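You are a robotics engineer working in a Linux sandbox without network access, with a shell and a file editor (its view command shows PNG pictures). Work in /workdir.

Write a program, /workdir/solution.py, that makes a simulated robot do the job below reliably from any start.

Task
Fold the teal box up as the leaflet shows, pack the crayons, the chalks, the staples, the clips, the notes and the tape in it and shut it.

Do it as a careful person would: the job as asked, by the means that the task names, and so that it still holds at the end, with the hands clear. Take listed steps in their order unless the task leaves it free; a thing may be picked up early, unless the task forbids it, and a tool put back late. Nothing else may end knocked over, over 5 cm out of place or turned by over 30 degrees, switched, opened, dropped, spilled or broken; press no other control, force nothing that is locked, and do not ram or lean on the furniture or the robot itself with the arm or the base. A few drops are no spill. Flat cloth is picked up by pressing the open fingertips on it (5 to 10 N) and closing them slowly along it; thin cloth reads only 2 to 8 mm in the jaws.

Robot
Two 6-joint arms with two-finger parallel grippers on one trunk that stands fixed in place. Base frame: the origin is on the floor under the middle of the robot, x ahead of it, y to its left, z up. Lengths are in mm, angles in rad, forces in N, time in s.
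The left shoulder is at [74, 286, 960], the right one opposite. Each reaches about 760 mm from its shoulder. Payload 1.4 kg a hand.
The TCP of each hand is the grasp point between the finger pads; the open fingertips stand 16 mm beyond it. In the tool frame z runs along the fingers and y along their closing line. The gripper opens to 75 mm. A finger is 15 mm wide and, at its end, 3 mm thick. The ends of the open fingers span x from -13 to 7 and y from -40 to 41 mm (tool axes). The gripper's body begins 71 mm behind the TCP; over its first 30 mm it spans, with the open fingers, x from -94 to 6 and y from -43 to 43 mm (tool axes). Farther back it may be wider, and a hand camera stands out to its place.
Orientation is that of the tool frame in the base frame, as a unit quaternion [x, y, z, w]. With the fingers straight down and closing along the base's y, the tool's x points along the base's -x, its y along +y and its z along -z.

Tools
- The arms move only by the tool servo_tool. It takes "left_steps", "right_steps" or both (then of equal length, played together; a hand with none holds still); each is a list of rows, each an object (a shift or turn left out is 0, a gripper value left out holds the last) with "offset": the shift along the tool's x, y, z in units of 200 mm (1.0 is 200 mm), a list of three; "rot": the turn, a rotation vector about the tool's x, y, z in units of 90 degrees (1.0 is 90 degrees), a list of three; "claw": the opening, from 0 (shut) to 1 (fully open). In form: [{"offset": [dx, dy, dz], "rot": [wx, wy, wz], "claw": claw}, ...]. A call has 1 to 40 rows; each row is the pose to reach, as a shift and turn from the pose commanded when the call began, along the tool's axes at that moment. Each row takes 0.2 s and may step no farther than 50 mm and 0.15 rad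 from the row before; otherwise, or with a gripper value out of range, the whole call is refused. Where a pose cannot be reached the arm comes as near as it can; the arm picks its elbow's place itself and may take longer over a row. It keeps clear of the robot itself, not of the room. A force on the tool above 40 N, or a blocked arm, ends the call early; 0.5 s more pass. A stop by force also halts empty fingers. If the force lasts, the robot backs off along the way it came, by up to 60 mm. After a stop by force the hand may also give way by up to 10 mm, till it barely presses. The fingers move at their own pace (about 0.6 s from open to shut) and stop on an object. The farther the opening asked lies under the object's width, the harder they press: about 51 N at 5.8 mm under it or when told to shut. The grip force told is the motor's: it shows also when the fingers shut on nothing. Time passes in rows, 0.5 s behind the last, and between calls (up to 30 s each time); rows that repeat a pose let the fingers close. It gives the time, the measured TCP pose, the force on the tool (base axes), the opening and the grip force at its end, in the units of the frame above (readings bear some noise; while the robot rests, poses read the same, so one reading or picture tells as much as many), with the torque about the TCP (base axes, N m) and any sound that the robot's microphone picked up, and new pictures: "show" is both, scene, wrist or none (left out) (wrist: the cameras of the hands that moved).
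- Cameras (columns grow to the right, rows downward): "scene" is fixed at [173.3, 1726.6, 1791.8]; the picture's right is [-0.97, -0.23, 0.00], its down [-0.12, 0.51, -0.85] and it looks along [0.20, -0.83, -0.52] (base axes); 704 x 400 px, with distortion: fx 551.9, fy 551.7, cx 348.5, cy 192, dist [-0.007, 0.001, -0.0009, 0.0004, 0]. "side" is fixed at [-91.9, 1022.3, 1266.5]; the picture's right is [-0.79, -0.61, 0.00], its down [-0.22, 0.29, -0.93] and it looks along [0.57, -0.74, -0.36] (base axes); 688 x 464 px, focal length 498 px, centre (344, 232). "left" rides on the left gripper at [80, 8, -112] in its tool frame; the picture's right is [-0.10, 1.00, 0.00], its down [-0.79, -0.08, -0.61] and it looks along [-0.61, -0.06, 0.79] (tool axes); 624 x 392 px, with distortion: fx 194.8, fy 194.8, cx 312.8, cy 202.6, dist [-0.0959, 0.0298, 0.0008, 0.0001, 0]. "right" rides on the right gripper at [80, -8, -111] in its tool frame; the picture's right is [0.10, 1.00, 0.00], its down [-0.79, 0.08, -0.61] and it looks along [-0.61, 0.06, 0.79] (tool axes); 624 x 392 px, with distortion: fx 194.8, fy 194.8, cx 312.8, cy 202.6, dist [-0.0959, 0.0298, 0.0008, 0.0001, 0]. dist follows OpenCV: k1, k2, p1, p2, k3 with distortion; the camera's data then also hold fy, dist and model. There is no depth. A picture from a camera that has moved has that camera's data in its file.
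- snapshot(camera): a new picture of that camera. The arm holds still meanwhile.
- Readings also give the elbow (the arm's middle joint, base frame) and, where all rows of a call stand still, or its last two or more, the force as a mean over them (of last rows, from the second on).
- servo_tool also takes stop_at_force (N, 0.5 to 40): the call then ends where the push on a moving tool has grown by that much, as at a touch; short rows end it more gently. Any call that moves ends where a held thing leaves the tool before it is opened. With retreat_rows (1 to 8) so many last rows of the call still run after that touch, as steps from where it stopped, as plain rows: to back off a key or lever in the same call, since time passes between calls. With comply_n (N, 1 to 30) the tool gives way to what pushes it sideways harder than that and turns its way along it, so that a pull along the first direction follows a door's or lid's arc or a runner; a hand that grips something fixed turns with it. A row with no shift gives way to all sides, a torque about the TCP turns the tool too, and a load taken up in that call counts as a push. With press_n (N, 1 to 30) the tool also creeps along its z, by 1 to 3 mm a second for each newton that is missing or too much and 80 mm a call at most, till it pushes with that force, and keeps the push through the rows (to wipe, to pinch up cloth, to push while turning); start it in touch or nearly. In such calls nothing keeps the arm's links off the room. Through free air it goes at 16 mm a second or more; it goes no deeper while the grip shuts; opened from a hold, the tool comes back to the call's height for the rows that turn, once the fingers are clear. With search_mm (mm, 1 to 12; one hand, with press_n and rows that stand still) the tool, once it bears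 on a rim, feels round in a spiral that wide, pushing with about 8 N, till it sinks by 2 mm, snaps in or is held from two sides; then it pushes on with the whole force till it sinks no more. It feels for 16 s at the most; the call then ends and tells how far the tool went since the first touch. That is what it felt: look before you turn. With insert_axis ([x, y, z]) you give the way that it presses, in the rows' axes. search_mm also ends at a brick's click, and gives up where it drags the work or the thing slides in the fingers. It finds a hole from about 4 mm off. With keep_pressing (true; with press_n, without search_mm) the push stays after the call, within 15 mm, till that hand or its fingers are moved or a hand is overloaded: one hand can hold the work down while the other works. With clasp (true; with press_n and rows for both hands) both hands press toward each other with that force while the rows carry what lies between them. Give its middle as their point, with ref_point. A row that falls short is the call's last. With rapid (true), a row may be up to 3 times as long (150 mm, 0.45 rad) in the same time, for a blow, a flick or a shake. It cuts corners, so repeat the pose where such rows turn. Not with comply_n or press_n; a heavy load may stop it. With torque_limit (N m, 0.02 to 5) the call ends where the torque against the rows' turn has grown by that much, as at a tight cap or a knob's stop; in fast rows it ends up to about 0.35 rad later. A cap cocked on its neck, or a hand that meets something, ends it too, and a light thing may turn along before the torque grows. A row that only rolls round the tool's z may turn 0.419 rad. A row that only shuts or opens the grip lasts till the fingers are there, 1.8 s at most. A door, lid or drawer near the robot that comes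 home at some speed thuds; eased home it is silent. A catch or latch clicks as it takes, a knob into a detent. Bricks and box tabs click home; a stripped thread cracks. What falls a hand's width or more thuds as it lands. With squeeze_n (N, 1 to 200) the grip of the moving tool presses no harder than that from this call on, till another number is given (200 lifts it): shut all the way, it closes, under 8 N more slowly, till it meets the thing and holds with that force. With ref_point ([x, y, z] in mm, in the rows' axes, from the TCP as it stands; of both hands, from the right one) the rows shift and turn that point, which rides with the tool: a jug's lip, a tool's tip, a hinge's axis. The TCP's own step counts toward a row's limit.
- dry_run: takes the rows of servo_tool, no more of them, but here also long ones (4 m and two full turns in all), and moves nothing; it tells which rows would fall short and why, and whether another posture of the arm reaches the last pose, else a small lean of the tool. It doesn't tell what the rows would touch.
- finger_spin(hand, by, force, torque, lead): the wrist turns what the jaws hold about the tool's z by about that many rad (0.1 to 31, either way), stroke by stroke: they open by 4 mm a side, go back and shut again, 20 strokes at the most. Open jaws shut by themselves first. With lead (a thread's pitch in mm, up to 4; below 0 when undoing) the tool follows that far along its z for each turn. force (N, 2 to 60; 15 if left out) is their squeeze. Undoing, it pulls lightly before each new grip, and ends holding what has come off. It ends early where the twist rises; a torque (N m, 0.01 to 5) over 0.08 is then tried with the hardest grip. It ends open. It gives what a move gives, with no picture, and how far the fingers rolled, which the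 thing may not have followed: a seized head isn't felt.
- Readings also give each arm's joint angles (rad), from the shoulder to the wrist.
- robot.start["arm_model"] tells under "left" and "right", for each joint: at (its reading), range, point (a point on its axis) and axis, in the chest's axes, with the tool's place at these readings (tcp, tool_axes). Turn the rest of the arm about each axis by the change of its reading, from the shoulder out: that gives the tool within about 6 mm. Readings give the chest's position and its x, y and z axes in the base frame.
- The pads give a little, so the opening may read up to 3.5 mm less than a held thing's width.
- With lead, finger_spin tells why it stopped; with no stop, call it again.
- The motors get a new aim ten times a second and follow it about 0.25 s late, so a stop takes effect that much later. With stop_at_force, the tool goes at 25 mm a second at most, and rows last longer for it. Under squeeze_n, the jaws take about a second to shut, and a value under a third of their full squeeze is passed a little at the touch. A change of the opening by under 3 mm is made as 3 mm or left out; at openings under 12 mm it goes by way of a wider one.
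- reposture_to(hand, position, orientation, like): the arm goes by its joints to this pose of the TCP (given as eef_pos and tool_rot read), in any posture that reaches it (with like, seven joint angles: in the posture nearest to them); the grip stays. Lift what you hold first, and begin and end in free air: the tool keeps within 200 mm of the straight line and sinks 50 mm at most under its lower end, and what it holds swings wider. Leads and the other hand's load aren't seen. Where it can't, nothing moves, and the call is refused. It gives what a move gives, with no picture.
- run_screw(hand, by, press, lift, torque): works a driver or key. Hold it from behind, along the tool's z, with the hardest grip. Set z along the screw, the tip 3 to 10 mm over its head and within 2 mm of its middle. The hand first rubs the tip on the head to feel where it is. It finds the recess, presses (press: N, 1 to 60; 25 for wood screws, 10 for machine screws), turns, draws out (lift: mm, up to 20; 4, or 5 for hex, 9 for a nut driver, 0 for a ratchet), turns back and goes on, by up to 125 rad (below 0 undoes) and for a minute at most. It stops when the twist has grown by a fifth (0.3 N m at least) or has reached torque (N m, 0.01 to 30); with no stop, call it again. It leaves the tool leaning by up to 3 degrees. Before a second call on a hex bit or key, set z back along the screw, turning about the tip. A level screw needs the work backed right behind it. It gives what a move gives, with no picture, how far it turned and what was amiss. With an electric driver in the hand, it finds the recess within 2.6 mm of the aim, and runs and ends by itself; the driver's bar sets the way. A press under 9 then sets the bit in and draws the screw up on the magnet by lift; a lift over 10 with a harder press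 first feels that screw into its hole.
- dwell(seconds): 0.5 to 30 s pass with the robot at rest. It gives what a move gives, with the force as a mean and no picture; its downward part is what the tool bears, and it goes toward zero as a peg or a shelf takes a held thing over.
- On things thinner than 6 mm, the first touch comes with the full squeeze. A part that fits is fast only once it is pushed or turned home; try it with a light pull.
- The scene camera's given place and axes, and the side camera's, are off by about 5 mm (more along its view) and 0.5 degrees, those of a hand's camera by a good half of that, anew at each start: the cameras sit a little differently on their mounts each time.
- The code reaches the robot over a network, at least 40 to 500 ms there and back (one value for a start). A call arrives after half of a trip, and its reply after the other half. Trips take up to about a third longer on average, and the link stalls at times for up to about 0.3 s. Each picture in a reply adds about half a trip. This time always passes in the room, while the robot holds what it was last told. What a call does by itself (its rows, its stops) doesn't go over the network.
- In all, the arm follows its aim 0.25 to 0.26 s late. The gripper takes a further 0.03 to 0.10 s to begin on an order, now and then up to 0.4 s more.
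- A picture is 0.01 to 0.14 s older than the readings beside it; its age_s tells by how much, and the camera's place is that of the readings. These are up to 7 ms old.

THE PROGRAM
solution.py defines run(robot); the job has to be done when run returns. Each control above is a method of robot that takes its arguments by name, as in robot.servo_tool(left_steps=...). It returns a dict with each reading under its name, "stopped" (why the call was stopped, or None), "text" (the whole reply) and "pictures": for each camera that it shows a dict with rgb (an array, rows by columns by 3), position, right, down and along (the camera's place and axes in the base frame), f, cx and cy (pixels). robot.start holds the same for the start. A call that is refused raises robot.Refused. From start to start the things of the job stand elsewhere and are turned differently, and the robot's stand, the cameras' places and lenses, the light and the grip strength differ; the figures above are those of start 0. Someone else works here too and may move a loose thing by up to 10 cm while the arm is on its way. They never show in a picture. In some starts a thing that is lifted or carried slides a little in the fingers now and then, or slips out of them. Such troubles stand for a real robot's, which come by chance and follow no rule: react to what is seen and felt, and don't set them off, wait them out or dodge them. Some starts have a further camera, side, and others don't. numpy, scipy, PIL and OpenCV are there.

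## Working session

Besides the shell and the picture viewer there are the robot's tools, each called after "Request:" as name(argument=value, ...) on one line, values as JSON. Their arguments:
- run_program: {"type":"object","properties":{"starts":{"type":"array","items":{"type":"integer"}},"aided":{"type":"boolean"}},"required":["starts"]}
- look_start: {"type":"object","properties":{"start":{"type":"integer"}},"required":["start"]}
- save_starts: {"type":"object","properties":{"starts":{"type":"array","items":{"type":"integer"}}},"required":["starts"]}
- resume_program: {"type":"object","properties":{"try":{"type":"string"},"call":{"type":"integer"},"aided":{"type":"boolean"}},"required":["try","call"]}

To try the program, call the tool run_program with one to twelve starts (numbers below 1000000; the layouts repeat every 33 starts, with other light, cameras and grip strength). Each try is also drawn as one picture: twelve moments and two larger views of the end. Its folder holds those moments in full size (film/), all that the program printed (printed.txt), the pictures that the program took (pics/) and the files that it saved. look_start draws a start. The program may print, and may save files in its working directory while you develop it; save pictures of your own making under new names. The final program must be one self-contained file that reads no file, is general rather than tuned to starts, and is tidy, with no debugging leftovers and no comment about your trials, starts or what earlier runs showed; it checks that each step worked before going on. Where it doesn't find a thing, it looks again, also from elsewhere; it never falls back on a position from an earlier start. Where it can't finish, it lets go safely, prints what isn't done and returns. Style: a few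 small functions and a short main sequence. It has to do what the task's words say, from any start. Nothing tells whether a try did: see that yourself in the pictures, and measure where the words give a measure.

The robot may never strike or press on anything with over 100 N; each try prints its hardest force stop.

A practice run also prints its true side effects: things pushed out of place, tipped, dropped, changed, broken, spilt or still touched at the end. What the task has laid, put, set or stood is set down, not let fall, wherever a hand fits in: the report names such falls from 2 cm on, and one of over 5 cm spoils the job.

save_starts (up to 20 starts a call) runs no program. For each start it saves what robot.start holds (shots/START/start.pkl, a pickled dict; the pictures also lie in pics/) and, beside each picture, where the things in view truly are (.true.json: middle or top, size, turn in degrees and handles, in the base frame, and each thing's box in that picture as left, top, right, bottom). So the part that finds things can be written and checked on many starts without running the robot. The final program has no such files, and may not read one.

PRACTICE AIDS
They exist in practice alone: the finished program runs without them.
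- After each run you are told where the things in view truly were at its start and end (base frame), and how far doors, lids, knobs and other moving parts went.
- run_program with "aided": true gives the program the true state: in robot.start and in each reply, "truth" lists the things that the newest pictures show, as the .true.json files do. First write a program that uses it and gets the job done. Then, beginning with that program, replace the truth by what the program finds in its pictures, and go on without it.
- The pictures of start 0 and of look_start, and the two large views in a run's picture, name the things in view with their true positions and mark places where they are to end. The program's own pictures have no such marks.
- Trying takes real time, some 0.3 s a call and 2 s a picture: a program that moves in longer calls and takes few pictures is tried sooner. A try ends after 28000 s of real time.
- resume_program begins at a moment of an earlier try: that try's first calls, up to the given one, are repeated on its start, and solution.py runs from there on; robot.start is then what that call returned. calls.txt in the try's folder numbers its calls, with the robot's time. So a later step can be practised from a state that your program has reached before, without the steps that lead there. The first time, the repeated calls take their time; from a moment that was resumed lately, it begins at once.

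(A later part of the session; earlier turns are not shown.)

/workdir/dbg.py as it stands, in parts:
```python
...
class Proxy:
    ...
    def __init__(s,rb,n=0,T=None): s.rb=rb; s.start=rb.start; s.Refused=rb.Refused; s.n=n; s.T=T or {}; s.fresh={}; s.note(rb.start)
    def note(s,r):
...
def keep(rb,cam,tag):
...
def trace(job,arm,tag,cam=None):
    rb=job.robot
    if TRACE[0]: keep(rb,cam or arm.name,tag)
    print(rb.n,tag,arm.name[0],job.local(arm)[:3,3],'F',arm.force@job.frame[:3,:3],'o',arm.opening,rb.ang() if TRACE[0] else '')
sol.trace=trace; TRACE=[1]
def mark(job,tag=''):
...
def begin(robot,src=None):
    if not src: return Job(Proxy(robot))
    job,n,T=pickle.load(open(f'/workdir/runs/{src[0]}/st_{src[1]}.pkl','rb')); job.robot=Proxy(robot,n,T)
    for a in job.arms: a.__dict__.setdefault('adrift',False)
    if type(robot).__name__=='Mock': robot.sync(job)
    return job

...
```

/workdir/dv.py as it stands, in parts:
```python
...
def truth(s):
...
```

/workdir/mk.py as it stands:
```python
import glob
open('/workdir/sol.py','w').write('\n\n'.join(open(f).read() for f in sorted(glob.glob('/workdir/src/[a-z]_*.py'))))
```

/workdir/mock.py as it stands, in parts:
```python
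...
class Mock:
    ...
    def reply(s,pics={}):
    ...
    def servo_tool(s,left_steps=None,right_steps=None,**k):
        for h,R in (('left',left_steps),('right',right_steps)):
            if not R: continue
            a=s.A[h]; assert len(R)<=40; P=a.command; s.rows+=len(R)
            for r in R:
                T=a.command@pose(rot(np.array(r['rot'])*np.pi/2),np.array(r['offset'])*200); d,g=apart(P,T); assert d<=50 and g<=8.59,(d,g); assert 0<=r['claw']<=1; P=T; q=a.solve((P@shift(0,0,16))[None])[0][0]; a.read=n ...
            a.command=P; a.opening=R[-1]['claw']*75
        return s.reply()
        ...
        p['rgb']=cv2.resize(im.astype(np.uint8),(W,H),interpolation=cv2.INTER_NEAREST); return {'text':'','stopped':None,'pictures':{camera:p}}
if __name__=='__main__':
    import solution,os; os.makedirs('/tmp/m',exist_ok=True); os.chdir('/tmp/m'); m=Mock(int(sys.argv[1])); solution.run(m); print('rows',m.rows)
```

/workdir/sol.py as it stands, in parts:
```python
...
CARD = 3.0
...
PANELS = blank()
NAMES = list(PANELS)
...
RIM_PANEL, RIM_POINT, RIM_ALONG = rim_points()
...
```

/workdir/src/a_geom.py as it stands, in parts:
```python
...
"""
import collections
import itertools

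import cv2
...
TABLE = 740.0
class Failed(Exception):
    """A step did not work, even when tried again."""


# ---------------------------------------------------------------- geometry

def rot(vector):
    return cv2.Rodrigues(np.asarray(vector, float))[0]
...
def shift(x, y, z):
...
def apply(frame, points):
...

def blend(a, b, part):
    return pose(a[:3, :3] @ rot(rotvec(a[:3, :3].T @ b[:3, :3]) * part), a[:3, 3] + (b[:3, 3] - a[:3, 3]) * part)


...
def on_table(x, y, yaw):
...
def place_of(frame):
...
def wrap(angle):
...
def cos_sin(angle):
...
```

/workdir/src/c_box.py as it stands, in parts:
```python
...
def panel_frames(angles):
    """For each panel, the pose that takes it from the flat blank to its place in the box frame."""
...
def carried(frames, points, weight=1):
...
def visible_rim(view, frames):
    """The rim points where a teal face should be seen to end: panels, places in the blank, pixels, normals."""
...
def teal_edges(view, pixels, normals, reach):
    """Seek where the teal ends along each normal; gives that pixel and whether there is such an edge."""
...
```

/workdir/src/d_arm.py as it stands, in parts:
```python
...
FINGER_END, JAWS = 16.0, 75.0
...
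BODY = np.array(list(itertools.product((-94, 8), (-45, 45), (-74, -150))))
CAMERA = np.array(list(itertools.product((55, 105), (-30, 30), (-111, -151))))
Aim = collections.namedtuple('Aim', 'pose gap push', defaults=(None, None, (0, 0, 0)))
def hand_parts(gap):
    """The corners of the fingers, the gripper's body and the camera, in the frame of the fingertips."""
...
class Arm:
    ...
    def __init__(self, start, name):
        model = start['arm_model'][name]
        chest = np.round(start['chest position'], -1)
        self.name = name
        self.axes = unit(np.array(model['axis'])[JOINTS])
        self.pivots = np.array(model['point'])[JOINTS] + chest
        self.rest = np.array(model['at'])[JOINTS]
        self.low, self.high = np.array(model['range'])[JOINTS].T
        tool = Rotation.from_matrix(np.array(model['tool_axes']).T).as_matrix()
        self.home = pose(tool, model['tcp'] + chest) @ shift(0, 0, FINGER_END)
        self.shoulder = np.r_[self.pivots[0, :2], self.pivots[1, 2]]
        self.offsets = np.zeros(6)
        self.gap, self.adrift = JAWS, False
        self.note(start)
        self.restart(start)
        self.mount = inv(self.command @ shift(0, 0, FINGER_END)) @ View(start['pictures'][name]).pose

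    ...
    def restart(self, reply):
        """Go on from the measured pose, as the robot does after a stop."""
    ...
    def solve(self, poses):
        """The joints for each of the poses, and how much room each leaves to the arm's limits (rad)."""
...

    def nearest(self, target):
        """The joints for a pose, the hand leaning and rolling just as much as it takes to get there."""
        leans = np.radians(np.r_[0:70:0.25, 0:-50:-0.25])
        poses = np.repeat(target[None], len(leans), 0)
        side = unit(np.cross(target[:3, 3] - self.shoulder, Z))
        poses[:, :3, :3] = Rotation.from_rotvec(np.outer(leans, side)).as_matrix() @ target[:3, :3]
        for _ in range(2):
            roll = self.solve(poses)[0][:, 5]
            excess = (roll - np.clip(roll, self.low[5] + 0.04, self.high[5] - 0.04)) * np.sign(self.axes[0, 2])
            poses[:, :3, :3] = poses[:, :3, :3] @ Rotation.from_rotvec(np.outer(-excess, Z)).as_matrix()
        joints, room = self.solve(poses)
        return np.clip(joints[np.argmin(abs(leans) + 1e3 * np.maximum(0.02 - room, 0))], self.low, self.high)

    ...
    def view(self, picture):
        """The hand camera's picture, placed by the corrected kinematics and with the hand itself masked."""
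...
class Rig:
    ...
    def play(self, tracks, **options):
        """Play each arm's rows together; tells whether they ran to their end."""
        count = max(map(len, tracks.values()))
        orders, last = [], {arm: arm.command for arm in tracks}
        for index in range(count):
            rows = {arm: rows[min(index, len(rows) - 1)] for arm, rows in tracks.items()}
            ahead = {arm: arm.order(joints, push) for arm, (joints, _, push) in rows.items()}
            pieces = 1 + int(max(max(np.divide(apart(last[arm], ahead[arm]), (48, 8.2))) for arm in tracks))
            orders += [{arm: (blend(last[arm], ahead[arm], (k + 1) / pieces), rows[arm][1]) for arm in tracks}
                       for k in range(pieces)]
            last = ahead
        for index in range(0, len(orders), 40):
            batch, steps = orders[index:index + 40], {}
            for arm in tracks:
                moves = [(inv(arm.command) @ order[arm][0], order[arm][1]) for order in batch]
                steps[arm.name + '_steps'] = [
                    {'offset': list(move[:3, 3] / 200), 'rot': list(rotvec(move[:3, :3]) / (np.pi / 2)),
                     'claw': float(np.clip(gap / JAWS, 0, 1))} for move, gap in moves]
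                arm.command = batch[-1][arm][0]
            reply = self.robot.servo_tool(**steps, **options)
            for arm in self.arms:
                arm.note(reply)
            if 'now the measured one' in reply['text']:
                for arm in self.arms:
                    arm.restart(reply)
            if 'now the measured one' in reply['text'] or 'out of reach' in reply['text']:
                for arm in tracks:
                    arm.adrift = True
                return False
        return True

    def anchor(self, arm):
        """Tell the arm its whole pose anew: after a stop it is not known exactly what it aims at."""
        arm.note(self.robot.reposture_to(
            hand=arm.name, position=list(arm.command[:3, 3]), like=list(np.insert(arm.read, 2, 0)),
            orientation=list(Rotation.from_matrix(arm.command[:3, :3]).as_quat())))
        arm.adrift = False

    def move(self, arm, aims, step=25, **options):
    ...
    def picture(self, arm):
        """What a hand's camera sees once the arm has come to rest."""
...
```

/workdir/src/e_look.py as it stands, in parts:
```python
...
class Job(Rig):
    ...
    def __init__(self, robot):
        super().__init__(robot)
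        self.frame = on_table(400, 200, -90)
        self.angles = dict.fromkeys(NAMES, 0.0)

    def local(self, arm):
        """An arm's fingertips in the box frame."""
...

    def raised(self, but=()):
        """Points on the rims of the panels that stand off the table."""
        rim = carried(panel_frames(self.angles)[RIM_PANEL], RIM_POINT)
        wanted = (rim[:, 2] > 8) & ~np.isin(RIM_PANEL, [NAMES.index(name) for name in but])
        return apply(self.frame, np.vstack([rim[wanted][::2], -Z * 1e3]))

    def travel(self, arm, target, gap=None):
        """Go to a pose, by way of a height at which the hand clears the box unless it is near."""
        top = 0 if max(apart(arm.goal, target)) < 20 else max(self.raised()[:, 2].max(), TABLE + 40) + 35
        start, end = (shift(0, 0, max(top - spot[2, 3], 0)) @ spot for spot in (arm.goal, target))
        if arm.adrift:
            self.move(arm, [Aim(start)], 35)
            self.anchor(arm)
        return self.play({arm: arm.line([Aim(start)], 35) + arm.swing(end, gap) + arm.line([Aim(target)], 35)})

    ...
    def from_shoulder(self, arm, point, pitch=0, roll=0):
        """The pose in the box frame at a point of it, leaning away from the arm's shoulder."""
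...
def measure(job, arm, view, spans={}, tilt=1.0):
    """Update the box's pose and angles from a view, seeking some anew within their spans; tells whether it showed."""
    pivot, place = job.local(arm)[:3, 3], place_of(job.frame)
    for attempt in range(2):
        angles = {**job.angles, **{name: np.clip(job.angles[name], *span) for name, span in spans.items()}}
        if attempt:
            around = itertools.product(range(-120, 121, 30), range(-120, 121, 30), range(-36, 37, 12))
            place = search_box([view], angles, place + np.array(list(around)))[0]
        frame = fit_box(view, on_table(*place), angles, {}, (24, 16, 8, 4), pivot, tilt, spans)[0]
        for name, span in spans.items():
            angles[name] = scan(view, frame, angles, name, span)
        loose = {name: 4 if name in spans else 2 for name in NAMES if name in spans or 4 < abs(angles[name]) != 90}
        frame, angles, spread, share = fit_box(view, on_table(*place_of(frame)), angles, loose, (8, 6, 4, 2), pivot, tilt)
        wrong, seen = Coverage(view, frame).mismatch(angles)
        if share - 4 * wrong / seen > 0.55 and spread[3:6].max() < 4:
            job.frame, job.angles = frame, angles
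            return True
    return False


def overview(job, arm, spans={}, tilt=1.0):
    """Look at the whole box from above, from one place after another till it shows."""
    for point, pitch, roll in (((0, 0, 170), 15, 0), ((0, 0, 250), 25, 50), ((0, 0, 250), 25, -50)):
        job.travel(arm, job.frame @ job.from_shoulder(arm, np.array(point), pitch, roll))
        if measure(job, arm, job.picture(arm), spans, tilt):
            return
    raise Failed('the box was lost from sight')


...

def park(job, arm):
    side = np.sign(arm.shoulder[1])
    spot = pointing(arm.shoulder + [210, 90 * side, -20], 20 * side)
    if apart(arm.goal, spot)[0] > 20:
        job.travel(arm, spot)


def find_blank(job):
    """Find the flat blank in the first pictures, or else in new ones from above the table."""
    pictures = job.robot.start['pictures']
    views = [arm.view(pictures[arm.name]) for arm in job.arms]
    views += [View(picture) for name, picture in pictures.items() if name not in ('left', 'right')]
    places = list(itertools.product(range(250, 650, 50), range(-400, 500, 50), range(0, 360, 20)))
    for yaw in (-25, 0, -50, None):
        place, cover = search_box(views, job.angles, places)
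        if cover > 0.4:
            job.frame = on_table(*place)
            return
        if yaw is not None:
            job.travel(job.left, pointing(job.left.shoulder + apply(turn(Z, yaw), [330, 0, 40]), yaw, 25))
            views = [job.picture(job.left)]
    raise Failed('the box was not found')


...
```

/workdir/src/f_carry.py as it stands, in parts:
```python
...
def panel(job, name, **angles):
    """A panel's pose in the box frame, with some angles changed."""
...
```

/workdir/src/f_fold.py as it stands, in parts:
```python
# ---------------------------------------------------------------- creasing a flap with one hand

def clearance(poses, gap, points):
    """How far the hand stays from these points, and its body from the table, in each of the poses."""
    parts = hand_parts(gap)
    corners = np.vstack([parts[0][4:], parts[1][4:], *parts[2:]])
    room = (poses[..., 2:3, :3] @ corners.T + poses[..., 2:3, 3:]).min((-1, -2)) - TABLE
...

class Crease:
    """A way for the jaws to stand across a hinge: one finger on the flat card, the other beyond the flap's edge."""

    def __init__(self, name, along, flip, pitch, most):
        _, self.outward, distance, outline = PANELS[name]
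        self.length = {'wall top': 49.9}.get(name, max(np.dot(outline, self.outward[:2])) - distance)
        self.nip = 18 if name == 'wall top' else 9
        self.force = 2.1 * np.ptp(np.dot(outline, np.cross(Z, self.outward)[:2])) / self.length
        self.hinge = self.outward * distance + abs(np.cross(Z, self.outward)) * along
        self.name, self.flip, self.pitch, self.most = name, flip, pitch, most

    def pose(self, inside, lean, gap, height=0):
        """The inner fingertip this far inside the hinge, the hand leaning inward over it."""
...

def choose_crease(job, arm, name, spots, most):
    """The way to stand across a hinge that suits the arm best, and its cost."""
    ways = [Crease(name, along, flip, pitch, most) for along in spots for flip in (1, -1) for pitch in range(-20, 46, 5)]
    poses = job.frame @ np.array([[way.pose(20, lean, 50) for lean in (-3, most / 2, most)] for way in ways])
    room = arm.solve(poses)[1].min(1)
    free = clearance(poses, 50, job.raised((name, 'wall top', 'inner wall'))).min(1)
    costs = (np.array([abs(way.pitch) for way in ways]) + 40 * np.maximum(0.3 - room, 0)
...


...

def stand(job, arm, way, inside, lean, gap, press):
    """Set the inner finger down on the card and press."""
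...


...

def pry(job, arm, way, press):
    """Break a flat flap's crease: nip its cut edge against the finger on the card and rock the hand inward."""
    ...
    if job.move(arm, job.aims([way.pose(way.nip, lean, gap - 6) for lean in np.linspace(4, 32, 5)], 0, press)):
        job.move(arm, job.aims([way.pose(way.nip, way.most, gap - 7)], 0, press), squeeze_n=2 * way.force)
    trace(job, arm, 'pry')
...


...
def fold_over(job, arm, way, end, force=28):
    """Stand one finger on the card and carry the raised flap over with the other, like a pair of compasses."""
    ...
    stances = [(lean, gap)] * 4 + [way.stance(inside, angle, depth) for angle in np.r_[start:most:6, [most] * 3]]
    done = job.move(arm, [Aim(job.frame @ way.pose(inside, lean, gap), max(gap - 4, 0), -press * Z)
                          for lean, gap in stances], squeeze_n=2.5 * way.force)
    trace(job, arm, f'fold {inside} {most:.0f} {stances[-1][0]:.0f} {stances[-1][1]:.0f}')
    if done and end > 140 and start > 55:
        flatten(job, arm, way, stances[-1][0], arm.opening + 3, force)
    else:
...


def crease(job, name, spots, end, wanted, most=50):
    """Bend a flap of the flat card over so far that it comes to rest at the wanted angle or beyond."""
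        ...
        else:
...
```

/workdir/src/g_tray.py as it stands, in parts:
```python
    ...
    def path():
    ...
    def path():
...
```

View /workdir/v/a.png

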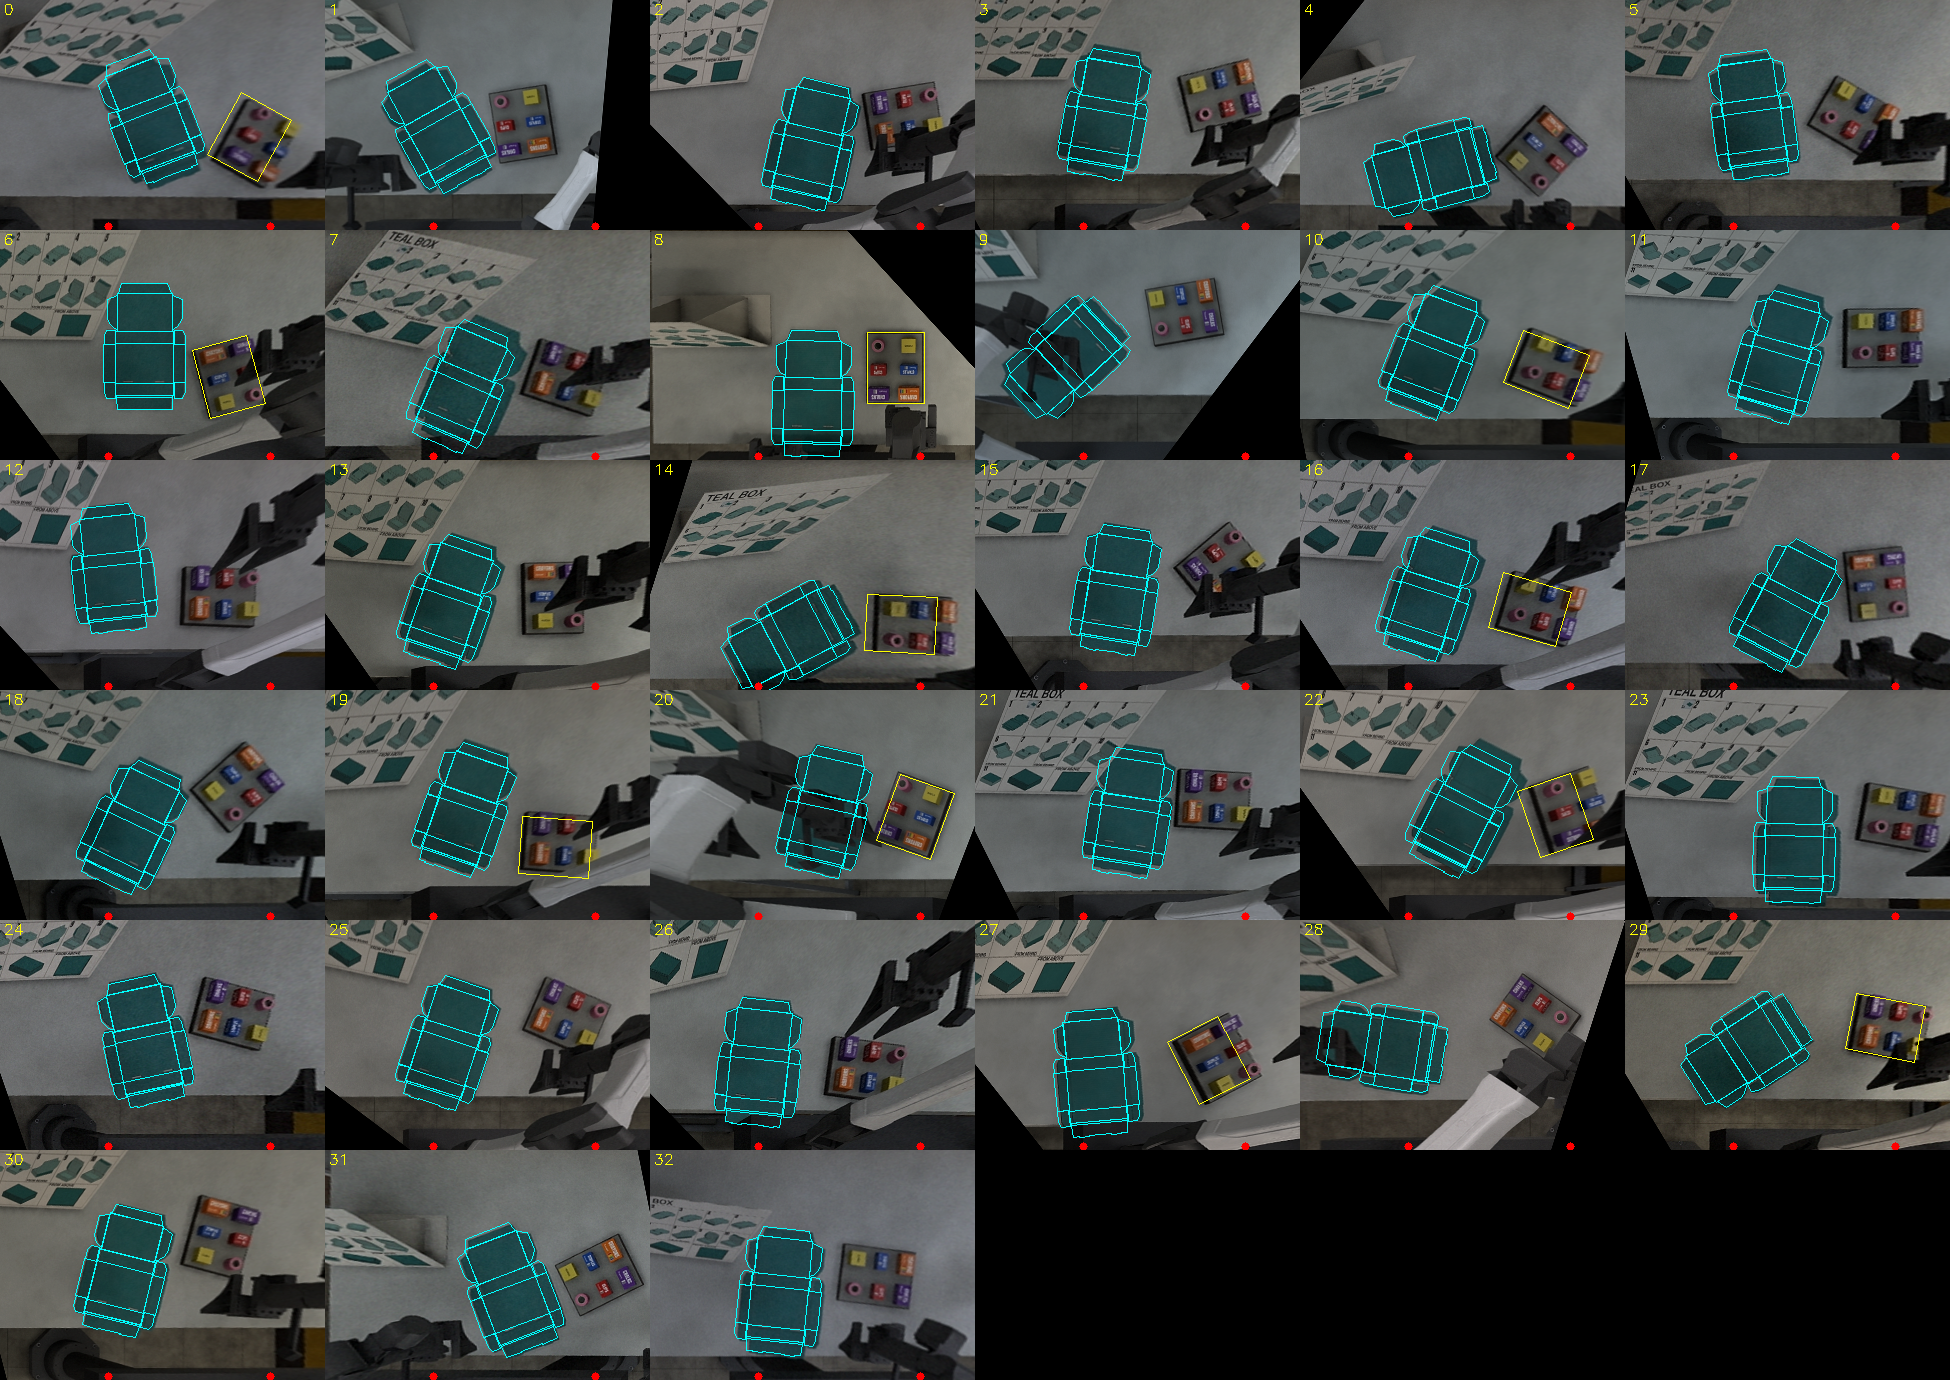

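View /workdir/v/b.png

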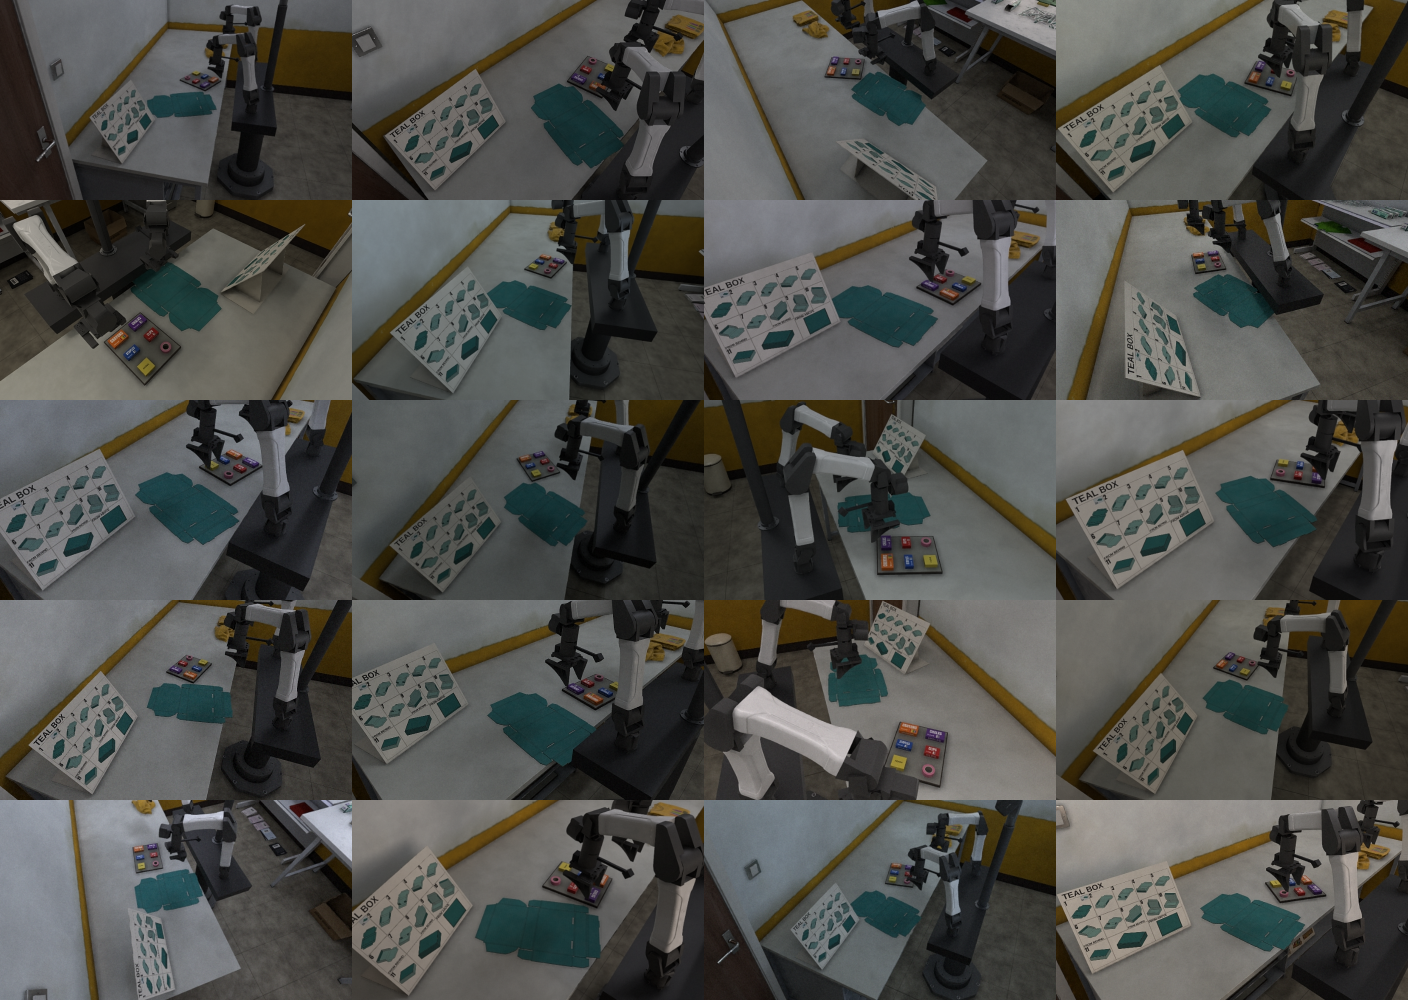

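```bash
cd /workdir; cp -r src src_old; python3 - <<'EOF'
s=open('src/a_geom.py').read()
s=s.replace('''    """A step did not work, even when tried again."""
''','''    """A step did not work, even when tried again."""


class Stopped(Exception):
    """A move ended early."""
''')
s=s.replace('''def blend(a, b, part):''','''def spots_at(poses, points):
    """The points as carried by each of the poses."""
    return np.swapaxes(poses[..., :3, :3] @ np.transpose(points) + poses[..., :3, 3:], -1, -2)


def blend(a, b, part):''')
open('src/a_geom.py','w').write(s)

s=open('src/d_arm.py').read()
s=s.replace('''        """Play each arm's rows together; tells whether they ran to their end."""''','''        """Play each arm's rows together; gives the number of clicks heard."""''')
s=s.replace("        for index in range(0, len(orders), 40):","        clicks = 0\n        for index in range(0, len(orders), 40):")
a=s.index("            for arm in self.arms:\n                arm.note(reply)\n            if 'now"); b=s.index("    def anchor")
s=s[:a]+'''            clicks += reply['text'].count('click')
            stopped = 'now the measured one' in reply['text']
            for arm in self.arms:
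                arm.note(reply)
                if stopped:
                    arm.restart(reply)
            if stopped or 'out of reach' in reply['text']:
                raise Stopped
        return clicks

'''+s[b:]
s=s.replace("        arm.adrift = False\n","").replace("self.gap, self.adrift = JAWS, False","self.gap = JAWS")
s=s.replace('''    def nearest(self, target):''','''    def room(self, poses):
        """The room that each pose leaves to the arm's limits and to the robot's own trunk."""
        nearest = spots_at(poses, np.vstack([BODY, CAMERA, [-90, 0, -250]]))[..., 0].min(-1)
        return np.minimum(self.solve(poses)[1], (np.minimum(nearest + 100, poses[..., 0, 3]) - 260) / 100)

    def nearest(self, target):''')
open('src/d_arm.py','w').write(s)

s=open('src/e_look.py').read()
s=s.replace('''        if arm.adrift:
            self.move(arm, [Aim(start)], 35)
            self.anchor(arm)
        return self.play(''','''        self.play(''')
s=s.replace('''        self.angles = dict.fromkeys(NAMES, 0.0)
''','''        self.angles = dict.fromkeys(NAMES, 0.0)
        self.edge, self.clearing = None, None
''')
s=s.replace('''    def raised(self, but=()):
        """Points on the rims of the panels that stand off the table."""
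        rim = carried(panel_frames(self.angles)[RIM_PANEL], RIM_POINT)
        wanted = (rim[:, 2] > 8) & ~np.isin(RIM_PANEL, [NAMES.index(name) for name in but])
        return apply(self.frame, np.vstack([rim[wanted][::2], -Z * 1e3]))
''','''    def panel(self, name, changes={}):
        """A panel's pose in the box frame, with some angles changed."""
        return panel_frames({**self.angles, **changes})[NAMES.index(name)]

    def rim(self):
        return carried(panel_frames(self.angles)[RIM_PANEL], RIM_POINT)

    def raised(self, but=()):
        """Points on the rims of the panels that stand off the table, in the box frame."""
        wanted = (self.rim()[:, 2] > 8) & ~np.isin(RIM_PANEL, [NAMES.index(name) for name in but])
        return np.vstack([self.rim()[wanted][::2], -Z * 1e3])
''')
s=s.replace("max(self.raised()[:, 2].max(), TABLE + 40) + 35","TABLE + max(self.rim()[:, 2].max(), 40) + 35")
s=s.replace('''        if share - 4 * wrong / seen > 0.55 and spread[3:6].max() < 4:
            job.frame, job.angles = frame, angles
            return True
''','''        if share - 4 * wrong / seen > 0.55 and spread[3:6].max() < 4:
            panels, _, pixels, normals = visible_rim(view, inv(view.pose) @ frame @ panel_frames(angles))
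            found = panels[teal_edges(view, pixels, normals, 2)[1]]
            shown = all((found == NAMES.index(name)).sum() >= 7 for name in spans)
            job.frame, job.angles = frame, angles if shown else job.angles
            return shown
''')
a=s.index('def overview'); b=s.index('def park')
s=s[:a]+'''def overview(job, arm, spans={}):
    """Look at the box, or at the panels in question, from one place after another till they show."""
    chosen = np.isin(RIM_PANEL, [NAMES.index(name) for name in spans or ['floor']])
    middle = job.rim()[chosen].mean(0) * [0.8, 0.8, 1]
    for height, pitch, roll in ((130, 10, 0), (110, 10, 70), (110, 10, -70), (230, 20, 0), (230, 25, 50), (230, 25, -50)):
        job.travel(arm, job.frame @ job.from_shoulder(arm, middle + Z * height, pitch, roll), JAWS)
        if measure(job, arm, job.picture(arm), spans):
            return
    raise Failed('the box was lost from sight')


def look(job, arm, spans={}):
    """Measure the box from where the hand is, or else from above; tells by how much it was off there."""
    here, before = arm.goal[:3, 3], job.frame
    if not measure(job, arm, job.picture(arm), spans):
        overview(job, arm, spans)
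    return norm(apply(job.frame @ inv(before), here) - here)


def hover(job, arm, local, gap, height=60):
    """Bring the hand over a pose in the box frame, measuring the box from there till it stays put."""
    for _ in range(4):
        job.travel(arm, job.frame @ shift(0, 0, height) @ local, gap)
        if look(job, arm) < 12:
            return job.travel(arm, job.frame @ shift(0, 0, height) @ local, gap)
    raise Failed('the box does not lie still')


'''+s[b:]
s=s.replace('''def find_blank''','''def recover(job):
    """After a stop: let go, raise the hands that are near the box, and tell each arm its pose anew."""
    for arm in job.arms:
        rise = max(TABLE + 150 - arm.goal[2, 3], 0)
        for aims in ([Aim(None, min(arm.opening + 25, JAWS))] * 3, [Aim(shift(0, 0, rise) @ arm.goal)]) * (rise > 0):
            with contextlib.suppress(Stopped):
                job.move(arm, aims, squeeze_n=200)
    for arm in job.arms:
        job.anchor(arm)


def find_blank''')
open('src/e_look.py','w').write(s)
s=open('src/a_geom.py').read().replace("import collections\n","import collections\nimport contextlib\n"); open('src/a_geom.py','w').write(s)
EOF
git rm -q --cached x 2>/dev/null; rm src/f_carry.py src/f_fold.py src/g_tray.py
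cat > src/f_plan.py <<'EOF'
# ---------------------------------------------------------------- choosing how to work, and where

# Ways to do a step: for each, its data, the hand's poses in the box frame and a penalty.  The footing must lie on
# the table.
Ways = collections.namedtuple('Ways', 'options poses penalties footing arms', defaults=(np.zeros((1, 3)), (0, 1)))


def clearance(poses, gap, points):
    """How far the hand stays from these points, and its body from the table, in each pose in the box frame."""
    parts = hand_parts(gap)
    room = spots_at(poses, np.vstack([parts[0][4:], parts[1][4:], *parts[2:]]))[..., 2].min(-1)
    local = (points - poses[..., None, :3, 3]) @ poses[..., :3, :3]
    for part in parts:
        faces = np.unique(ConvexHull(part).equations.round(3), axis=0)
        room = np.minimum(room, (local @ faces[:, :3].T + faces[:, 3]).max(-1).min(-1))
    return room


def strain(room):
    return 40 * np.maximum(0.3 - room, 0) + 1e3 * np.maximum(0.08 - room, 0)


def costs(job, ways, frames):
    """The cost of each way for each arm, with the box in each of these frames."""
    poses = frames[:, None, None] @ ways.poses
    overhang = np.maximum(job.edge - spots_at(frames, ways.footing)[..., 0].min(1), 0)
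    return np.stack([strain(job.arms[index].room(poses).min(2)) + ways.penalties + 5 * overhang[:, None]
                     for index in ways.arms], 1)


def choose(job, ways):
    """The best arm and way where the box lies; the other arm is parked."""
    table = costs(job, ways, job.frame[None])[0]
    arm, way = np.unravel_index(table.argmin(), table.shape)
    park(job, job.arms[1 - ways.arms[arm]])
    trace(job, job.arms[ways.arms[arm]], f'choose {table.min():.0f}')
    return job.arms[ways.arms[arm]], ways.options[way]


def pinch(point, direction, flip):
    """The jaws across the flat card, their tips at this point of it and pointing this way along it."""
    along = np.r_[cos_sin(direction), 0]
    return pose(np.array([np.cross(flip * Z, along), flip * Z, along]).T, [*point, CARD / 2])


def side_grips(job, rows, depth):
    """Grips from above on the sides that stand up, and their penalties."""
    sides = {name: sign for name, sign in (('left side', -1), ('right side', 1)) if job.angles[name] > 55}
    grips = np.array([job.panel(name) @ pinch((sign * (152 - depth), y), 90 + sign * 90 + pitch, flip)
                      for name, sign in sides.items() for y in rows for pitch in range(-30, 31, 10) for flip in (1, -1)])
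    return grips, 30 * (1 + grips[:, 2, 2]) + 3 * np.maximum(8 - clearance(grips, 24, job.raised(sides)), 0)


def grasp(job, arm, grip, gap, force):
    """Close the jaws on a standing panel."""
    hover(job, arm, grip @ shift(0, 0, -45), gap, 25)
    job.move(arm, job.aims([grip @ shift(0, 0, -45), grip]), step=12)
    job.move(arm, job.aims([grip] * 4, 0), squeeze_n=force)
    if arm.opening < 0.8:
        raise Stopped


def release(job, arm, gap):
    back = arm.goal @ shift(0, 0, -45)
    job.move(arm, [Aim()] * 2 + [Aim(None, gap)] * 3 + [Aim(back), Aim(shift(0, 0, 45) @ back)], squeeze_n=200)


def crowding(job, frames):
    """By how much the box comes too near to other things, or to the robot, in each of these frames."""
    rim = spots_at(frames, job.rim()[::6])
    room = map_coordinates(job.clearing, np.moveaxis(rim[..., :2] - MAP_CORNER, -1, 0) / MAP_CELL, order=1)
    return np.maximum(12 - np.minimum(room, rim[..., 0] - 100).min(-1), 0)


def plan_carry(job, place):
    """An arm, a grip and a clear route by which the box slides to a place, if there are any."""
    start, parts = place_of(job.frame), np.linspace(0, 1, 13)
    change = np.r_[place[:2] - start[:2], wrap(place[2] - start[2])]
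    grips, penalties = side_grips(job, (-30, 0, 30), 28)
    for bow in ((0, 0), (-50, 0), (0, 50), (-50, 50), (-100, 0), (0, -50)):
        route = np.array([on_table(*start + change * part + np.r_[bow, 0] * np.sin(np.pi * part)) for part in parts])
        rooms = np.array([arm.room(route[:, None] @ grips).min(0) for arm in job.arms])
        arm, grip = np.unravel_index((strain(rooms) + penalties).argmin(), rooms.shape)
        if rooms[arm, grip] > 0.02 and crowding(job, route).max() <= crowding(job, job.frame) + 1:
            return job.arms[arm], grips[grip], route


def carry(job, arm, grip, route):
    """Take the box by a side and slide it along a route."""
    park(job, job.arms[arm is job.left])
    grasp(job, arm, grip, 30, 30)
    job.move(arm, [Aim(shift(0, 0, 4) @ frame @ grip) for frame in route] + [Aim(route[-1] @ grip)], step=15)
    job.frame = route[-1]
    release(job, arm, 30)
    look(job, arm)


def arrange(job, steps, limit=22):
    """Unless the first of these steps goes well where the box lies, slide it to where all of them go best."""
    here = costs(job, steps[0], job.frame[None]).min()
    if here <= limit or max(job.angles['left side'], job.angles['right side']) < 55:
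        return
    places = np.array(list(itertools.product(job.edge + np.arange(20, 320, 25), range(-60, 500, 35), range(-180, 180, 15))))
    frames = np.array([on_table(*place) for place in places])
    clear = (crowding(job, frames) == 0) & (apply(frames[:, :2, :2].dot([0, 50])[:, :1] * X + places, 0) if False else True)
    places, frames = places[clear], frames[clear]
    each = np.array([np.concatenate([costs(job, ways, frames[index:index + 200]).min((1, 2))
                                     for index in range(0, len(frames), 200)]) for ways in steps])
    change = places - place_of(job.frame)
    total = each[0] + np.minimum(each, 2 * limit).sum(0) + norm(change[:, :2], axis=1) / 40 + abs(wrap(change[:, 2])) / 15
    for index in np.argsort(total)[:150]:
        plan = each[0, index] < here - 5 and plan_carry(job, places[index])
        if plan:
            trace(job, plan[0], f'arrange {here:.0f} -> {places[index]} {each[:, index].round()}')
            return carry(job, *plan)


def work_on(job, name, span, wanted, step, tries=6):
    """Repeat a step till a panel rests at the wanted angle or beyond, looking after each time."""
    for _ in range(tries):
        try:
            step()
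        except Stopped:
            recover(job)
        arm = min(job.arms, key=lambda arm: norm(job.local(arm)[:3, 3]))
        look(job, arm, {name: span})
        mark(job)
        if job.angles[name] >= wanted:
            return
    raise Failed(f'the {name} would not fold')
EOF
python3 - <<'EOF'
s=open('/workdir/src/f_plan.py').read()
s=s.replace("""(apply(frames[:, :2, :2].dot([0, 50])[:, :1] * X + places, 0) if False else True)""","""(spots_at(frames, [job.rim().mean(0)])[:, 0, 0] > job.edge + 50)""")
open('/workdir/src/f_plan.py','w').write(s)
o=open('/workdir/src_old/f_fold.py').read()
a=o.index('class Crease'); b=o.index('def choose_crease'); c=o.index('def stand'); d=o.index('def crease(')
cr=o[a:b].replace("""        self.length = {'wall top': 49.9}.get(name, max(np.dot(outline, self.outward[:2])) - distance)
        self.nip = 18 if name == 'wall top' else 9
""","""        self.length = max(np.dot(outline, self.outward[:2])) - distance
""").replace("def __init__(self, name, along, flip, pitch, most):","def __init__(self, name, along, flip, pitch):").replace("self.name, self.flip, self.pitch, self.most = name, flip, pitch, most","self.name, self.flip, self.pitch = name, flip, pitch").replace("self.most","LEAN")
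ops=o[c:d].replace("way.most","LEAN").replace("way.nip","NIP")
ops=ops.replace("""    if job.move(arm, job.aims([way.pose(NIP, lean, gap - 6) for lean in np.linspace(4, 32, 5)], 0, press)):
        job.move(arm, job.aims([way.pose(NIP, LEAN, gap - 7)], 0, press), squeeze_n=2 * way.force)
""","""    job.move(arm, job.aims([way.pose(NIP, lean, gap - 6) for lean in np.linspace(4, 32, 5)], 0, press))
    job.move(arm, job.aims([way.pose(NIP, LEAN, gap - 7)], 0, press), squeeze_n=2 * way.force)
""").replace("def pry(job, arm, way, press):","def pry(job, arm, way, press=26):")
ops=ops.replace("    done = job.move(arm, [Aim(job.frame @ way.pose(inside, lean, gap), max(gap - 4, 0), -press * Z)\n                          for","    job.move(arm, [Aim(job.frame @ way.pose(inside, lean, gap), max(gap - 4, 0), -press * Z)\n                   for").replace("if done and end","if end")
open('/workdir/src/g_fold.py','w').write('''# ---------------------------------------------------------------- creasing a flap with one hand

LEAN, NIP = 50, 9


'''+cr+'''def crease_ways(job, name):
    middle = 200 if 'wing' in name else 0
    options = [Crease(name, middle + along, flip, pitch)
               for along in (-16, 16) for flip in (1, -1) for pitch in range(-15, 36, 5)]
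    poses = np.array([[way.pose(20, lean, 50) for lean in (-3, LEAN)] for way in options])
    free = clearance(poses, 50, job.raised([name, *(other for other in NAMES if PANELS[other][0] == name)])).min(1)
    footing = [way.hinge + way.outward * reach for way in (options[0], options[-1]) for reach in (15, -60)]
    return Ways(options, poses, [abs(way.pitch) for way in options] + 10 * np.maximum(10 - free, 0), footing)


'''+ops+'''def crease(job, name, end, wanted, later=()):
    """Bend a flap of the flat card so far over that it comes to rest at the wanted angle."""
    def step():
        arrange(job, [crease_ways(job, flap) for flap in (name, *later)])
        arm, way = choose(job, crease_ways(job, name))
        if job.angles[name] < 8:
            pry(job, arm, way)
        else:
            fold_over(job, arm, way, end)

    work_on(job, name, (0, 108), wanted, step, 7)


def ear_ways(job, name):
    """Ways to pinch an ear from above and roll it round: all the way, or else a part of it."""
    side, outward = PANELS[name][:2]
    sign, start = PANELS[side][1][0], job.angles[name]
    options = [(pinch((sign * 122, outward[1] * 107), 90 + sign * 90 + pitch, flip), end)
               for pitch in (-10, 0, 10) for flip in (1, -1) for end in (145, 70)[:1 + (start < 0)]]
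    poses = np.array([[job.panel(name, {name: angle, side: 90}) @ grip for angle in np.linspace(start, end, 5)]
                      for grip, end in options])
    return Ways(options, poses, [15 * (end < 145) + 5 * (1 + route[0, 2, 2]) * 60 for (_, end), route in zip(options, poses)],
                poses[0, :1, :3, 3] * 0 + [sign * 95, outward[1] * 60, 0] - 20 * X)


def turn_ear(job, name, later=()):
    """Fold an ear in, pressing its corner of the box to the table meanwhile."""
    def step():
        arrange(job, [ear_ways(job, ear) for ear in (name, *later)])
        arm, (grip, end) = choose(job, ear_ways(job, name))
        grasp(job, arm, job.panel(name) @ grip, 26, 40)
        start, side = job.angles[name], PANELS[name][0]
        for angles, down in (([start], 14), (np.r_[start:end:10, [end] * 3], 14), (np.r_[end:0.6 * end - 12:-10], 8)):
            job.move(arm, job.aims([job.panel(name, {name: angle, side: 91}) @ grip for angle in angles], 0, down), step=12)
            trace(job, arm, 'ear')
        release(job, arm, 30)

    work_on(job, name, (-60, 100), 68, step)
''')
EOF
cat > src/e_map.py <<'EOF'
# ---------------------------------------------------------------- the table

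MAP_CORNER, MAP_CELL, MAP_SHAPE = np.array([0, -600]), 4, (250, 350)
EOF
python3 - <<'EOF'
s=open('/workdir/dbg.py').read()
s=s.replace("    for a in job.arms: a.__dict__.setdefault('adrift',False)\n","    if getattr(job,'clearing',None) is None: stub_map(job,283,(545,-195,40),(700,330))\n")
s+='''
def stub_map(job,edge,board,leaf):
    g=np.dstack([*np.mgrid[:250,:350]*4+MAP_CORNER[:,None,None],np.zeros((250,350))])
    q=apply(inv(on_table(*board)),g); bad=(abs(q[...,0])<105)&(abs(q[...,1])<130)|(g[...,0]>leaf[0])&(g[...,1]>leaf[1])
    job.edge=edge; job.clearing=cv2.distanceTransform(np.uint8(~bad),cv2.DIST_L2,5)*4
'''
s=s.replace("    if TRACE[0]: keep(rb,cam or arm.name,tag)\n","    if tag.startswith(('choose','arrange')): return print('  ',arm.name,tag)\n    if TRACE[0]: keep(rb,cam or arm.name,tag)\n")
open('/workdir/dbg.py','w').write(s)
EOF
python3 mk.py; cat > solution.py <<'EOF'
import sys; sys.path.insert(0,'/workdir')
from dbg import *
def run(robot):
    job=begin(robot,('061_start15',305)); arm=job.left; rb=job.robot
    job.angles.update({k:90 for k in ('front wall','wall top','inner wall','left side','right side','left front ear','right front ear')})
    overview(job,arm)
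    turn_ear(job,'left back ear',['right back ear'])
    turn_ear(job,'right back ear')
EOF
python3 - <<'EOF'
import pickle,sys; sys.path.insert(0,'/workdir')
from dbg import *
import dv
print(dv.truth(15).get('order board'), [ (k,v['centre']) for k,v in dv.truth(15).items() if 'teal' not in k])
EOF
time python3 mock.py 15 2>&1 | head -30
```

```text
None [('crayons', [448.0, -168.0, 761.0]), ('chalks', [532.0, -97.0, 761.0]), ('staples', [504.0, -235.0, 760.0]), ('clips', [589.0, -165.0, 761.0]), ('notes', [561.0, -303.0, 761.0]), ('tape', [645.0, -232.0, 761.0])]
308 seel ok 0.97/0.02 d[ 0.03  0.32 -0.72] fw:90 wt:90 iw:90 rs:90 rfe:90 rbe:-46 ls:90 lfe:90 lbe:-43 |  box 409,184,741 -99 t0
   left choose 21
311 seel ok 1.00/0.00 d[-1.49 -0.01  0.53] fw:90 wt:90 iw:90 rs:90 rfe:90 rbe:-46 ls:90 lfe:90 lbe:-43 |  box 409,184,741 -99 t0
Traceback (most recent call last):
  File "/workdir/sol.py", line 883, in work_on
    step()
    ~~~~^^
  File "/workdir/sol.py", line 1026, in step
    grasp(job, arm, job.panel(name) @ grip, 26, 40)
    ~~~~~^^^^^^^^^^^^^^^^^^^^^^^^^^^^^^^^^^^^^^^^^^
  File "/workdir/sol.py", line 821, in grasp
    raise Stopped
sol.Stopped

During handling of the above exception, another exception occurred:

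Traceback (most recent call last):
  File "/workdir/mock.py", line 34, in <module>
    import solution,os; os.makedirs('/tmp/m',exist_ok=True); os.chdir('/tmp/m'); m=Mock(int(sys.argv[1])); solution.run(m); print('rows',m.rows)
                                                                                                           ~~~~~~~~~~~~^^^
  File "/workdir/solution.py", line 7, in run
    turn_ear(job,'left back ear',['right back ear'])
    ~~~~~~~~^^^^^^^^^^^^^^^^^^^^^^^^^^^^^^^^^^^^^^^^
  File "/workdir/sol.py", line 1033, in turn_ear
    work_on(job, name, (-60, 100), 68, step)
    ~~~~~~~^^^^^^^^^^^^^^^^^^^^^^^^^^^^^^^^^
  File "/workdir/sol.py", line 885, in work_on
    recover(job)
    ~~~~~~~^^^^^
  File "/workdir/sol.py", line 704, in recover
real	0m2.376s
user	0m2.946s
sys	0m0.159s
```

```bash
cd /workdir; python3 - <<'EOF'
s=open('src/g_fold.py').read()
a=s.index("    return Ways(options, poses, [15 * (end"); b=s.index("def turn_ear")
s=s[:a]+'''    penalties = 300 * (1 + poses[:, 0, 2, 2]) + [15 * (end < 145) for _, end in options]
    return Ways(options, poses, penalties, [(sign * x, outward[1] * y, 0) for x, y in ((120, 85), (70, 40))])


'''+s[b:]
open('src/g_fold.py','w').write(s)
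s=open('mock.py').read()
s=s.replace("a.opening=R[-1]['claw']*75","a.opening=max(R[-1]['claw']*75,2.5)")
open('mock.py','w').write(s)
EOF
python3 mk.py; python3 mock.py 15 2>&1 | tail -12 | cut -c1-200
```

```text
  File "/workdir/mock.py", line 34, in <module>
    import solution,os; os.makedirs('/tmp/m',exist_ok=True); os.chdir('/tmp/m'); m=Mock(int(sys.argv[1])); solution.run(m); print('rows',m.rows)
                                                                                                           ~~~~~~~~~~~~^^^
  File "/workdir/solution.py", line 7, in run
    turn_ear(job,'left back ear',['right back ear'])
    ~~~~~~~~^^^^^^^^^^^^^^^^^^^^^^^^^^^^^^^^^^^^^^^^
  File "/workdir/sol.py", line 1033, in turn_ear
    work_on(job, name, (-60, 100), 68, step)
    ~~~~~~~^^^^^^^^^^^^^^^^^^^^^^^^^^^^^^^^^
  File "/workdir/sol.py", line 891, in work_on
    raise Failed(f'the {name} would not fold')
sol.Failed: the left back ear would not fold
```

```bash
cd /workdir; python3 - <<'EOF'
s=open('mock.py').read()
s=s.replace("if __name__=='__main__':","""def oracle(job,arm,view,spans={},tilt=1):
    for k,sp in spans.items():
        a=job.angles[k]; job.angles[k]=78 if 'ear' in k else 45 if k in('back wall','lid') else 32 if k=='front wall' else 22 if a<8 else 72 if a<55 else 92
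        if 'side' in k and job.angles[k]>80:
            for e in ('front','back'): job.angles[k.split()[0]+f' {e} ear']=-44
    return True
def fast():
    import dbg
    sol.measure=dbg.measure=oracle; TRACE[0]=0; sol.Rig.picture=lambda s,a:None; sol.mark=dbg.mark=lambda *a:None
if __name__=='__main__':
    fast()""")
open('mock.py','w').write(s)
EOF
python3 mock.py 15 2>&1 | tail -22 | cut -c1-200
```

```text
   left choose 21
311 ear l [-124.6    75.07  -34.18] F [0. 0. 0.] o 2.5 
312 ear l [-65.87  54.06 -37.54] F [0. 0. 0.] o 2.5 
313 ear l [-73.62  86.53 -17.99] F [0. 0. 0.] o 2.5 
   left arrange 933 -> [ 503  255 -150] [0.]
   left choose 0
325 ear l [152.18  98.17 -20.69] F [0. 0. 0.] o 2.5 
327 ear l [ 98.77  24.07 -22.27] F [0. 0. 0.] o 2.5 
328 ear l [ 71.07  76.78 -12.58] F [0. 0. 0.] o 2.5 
rows 243
```

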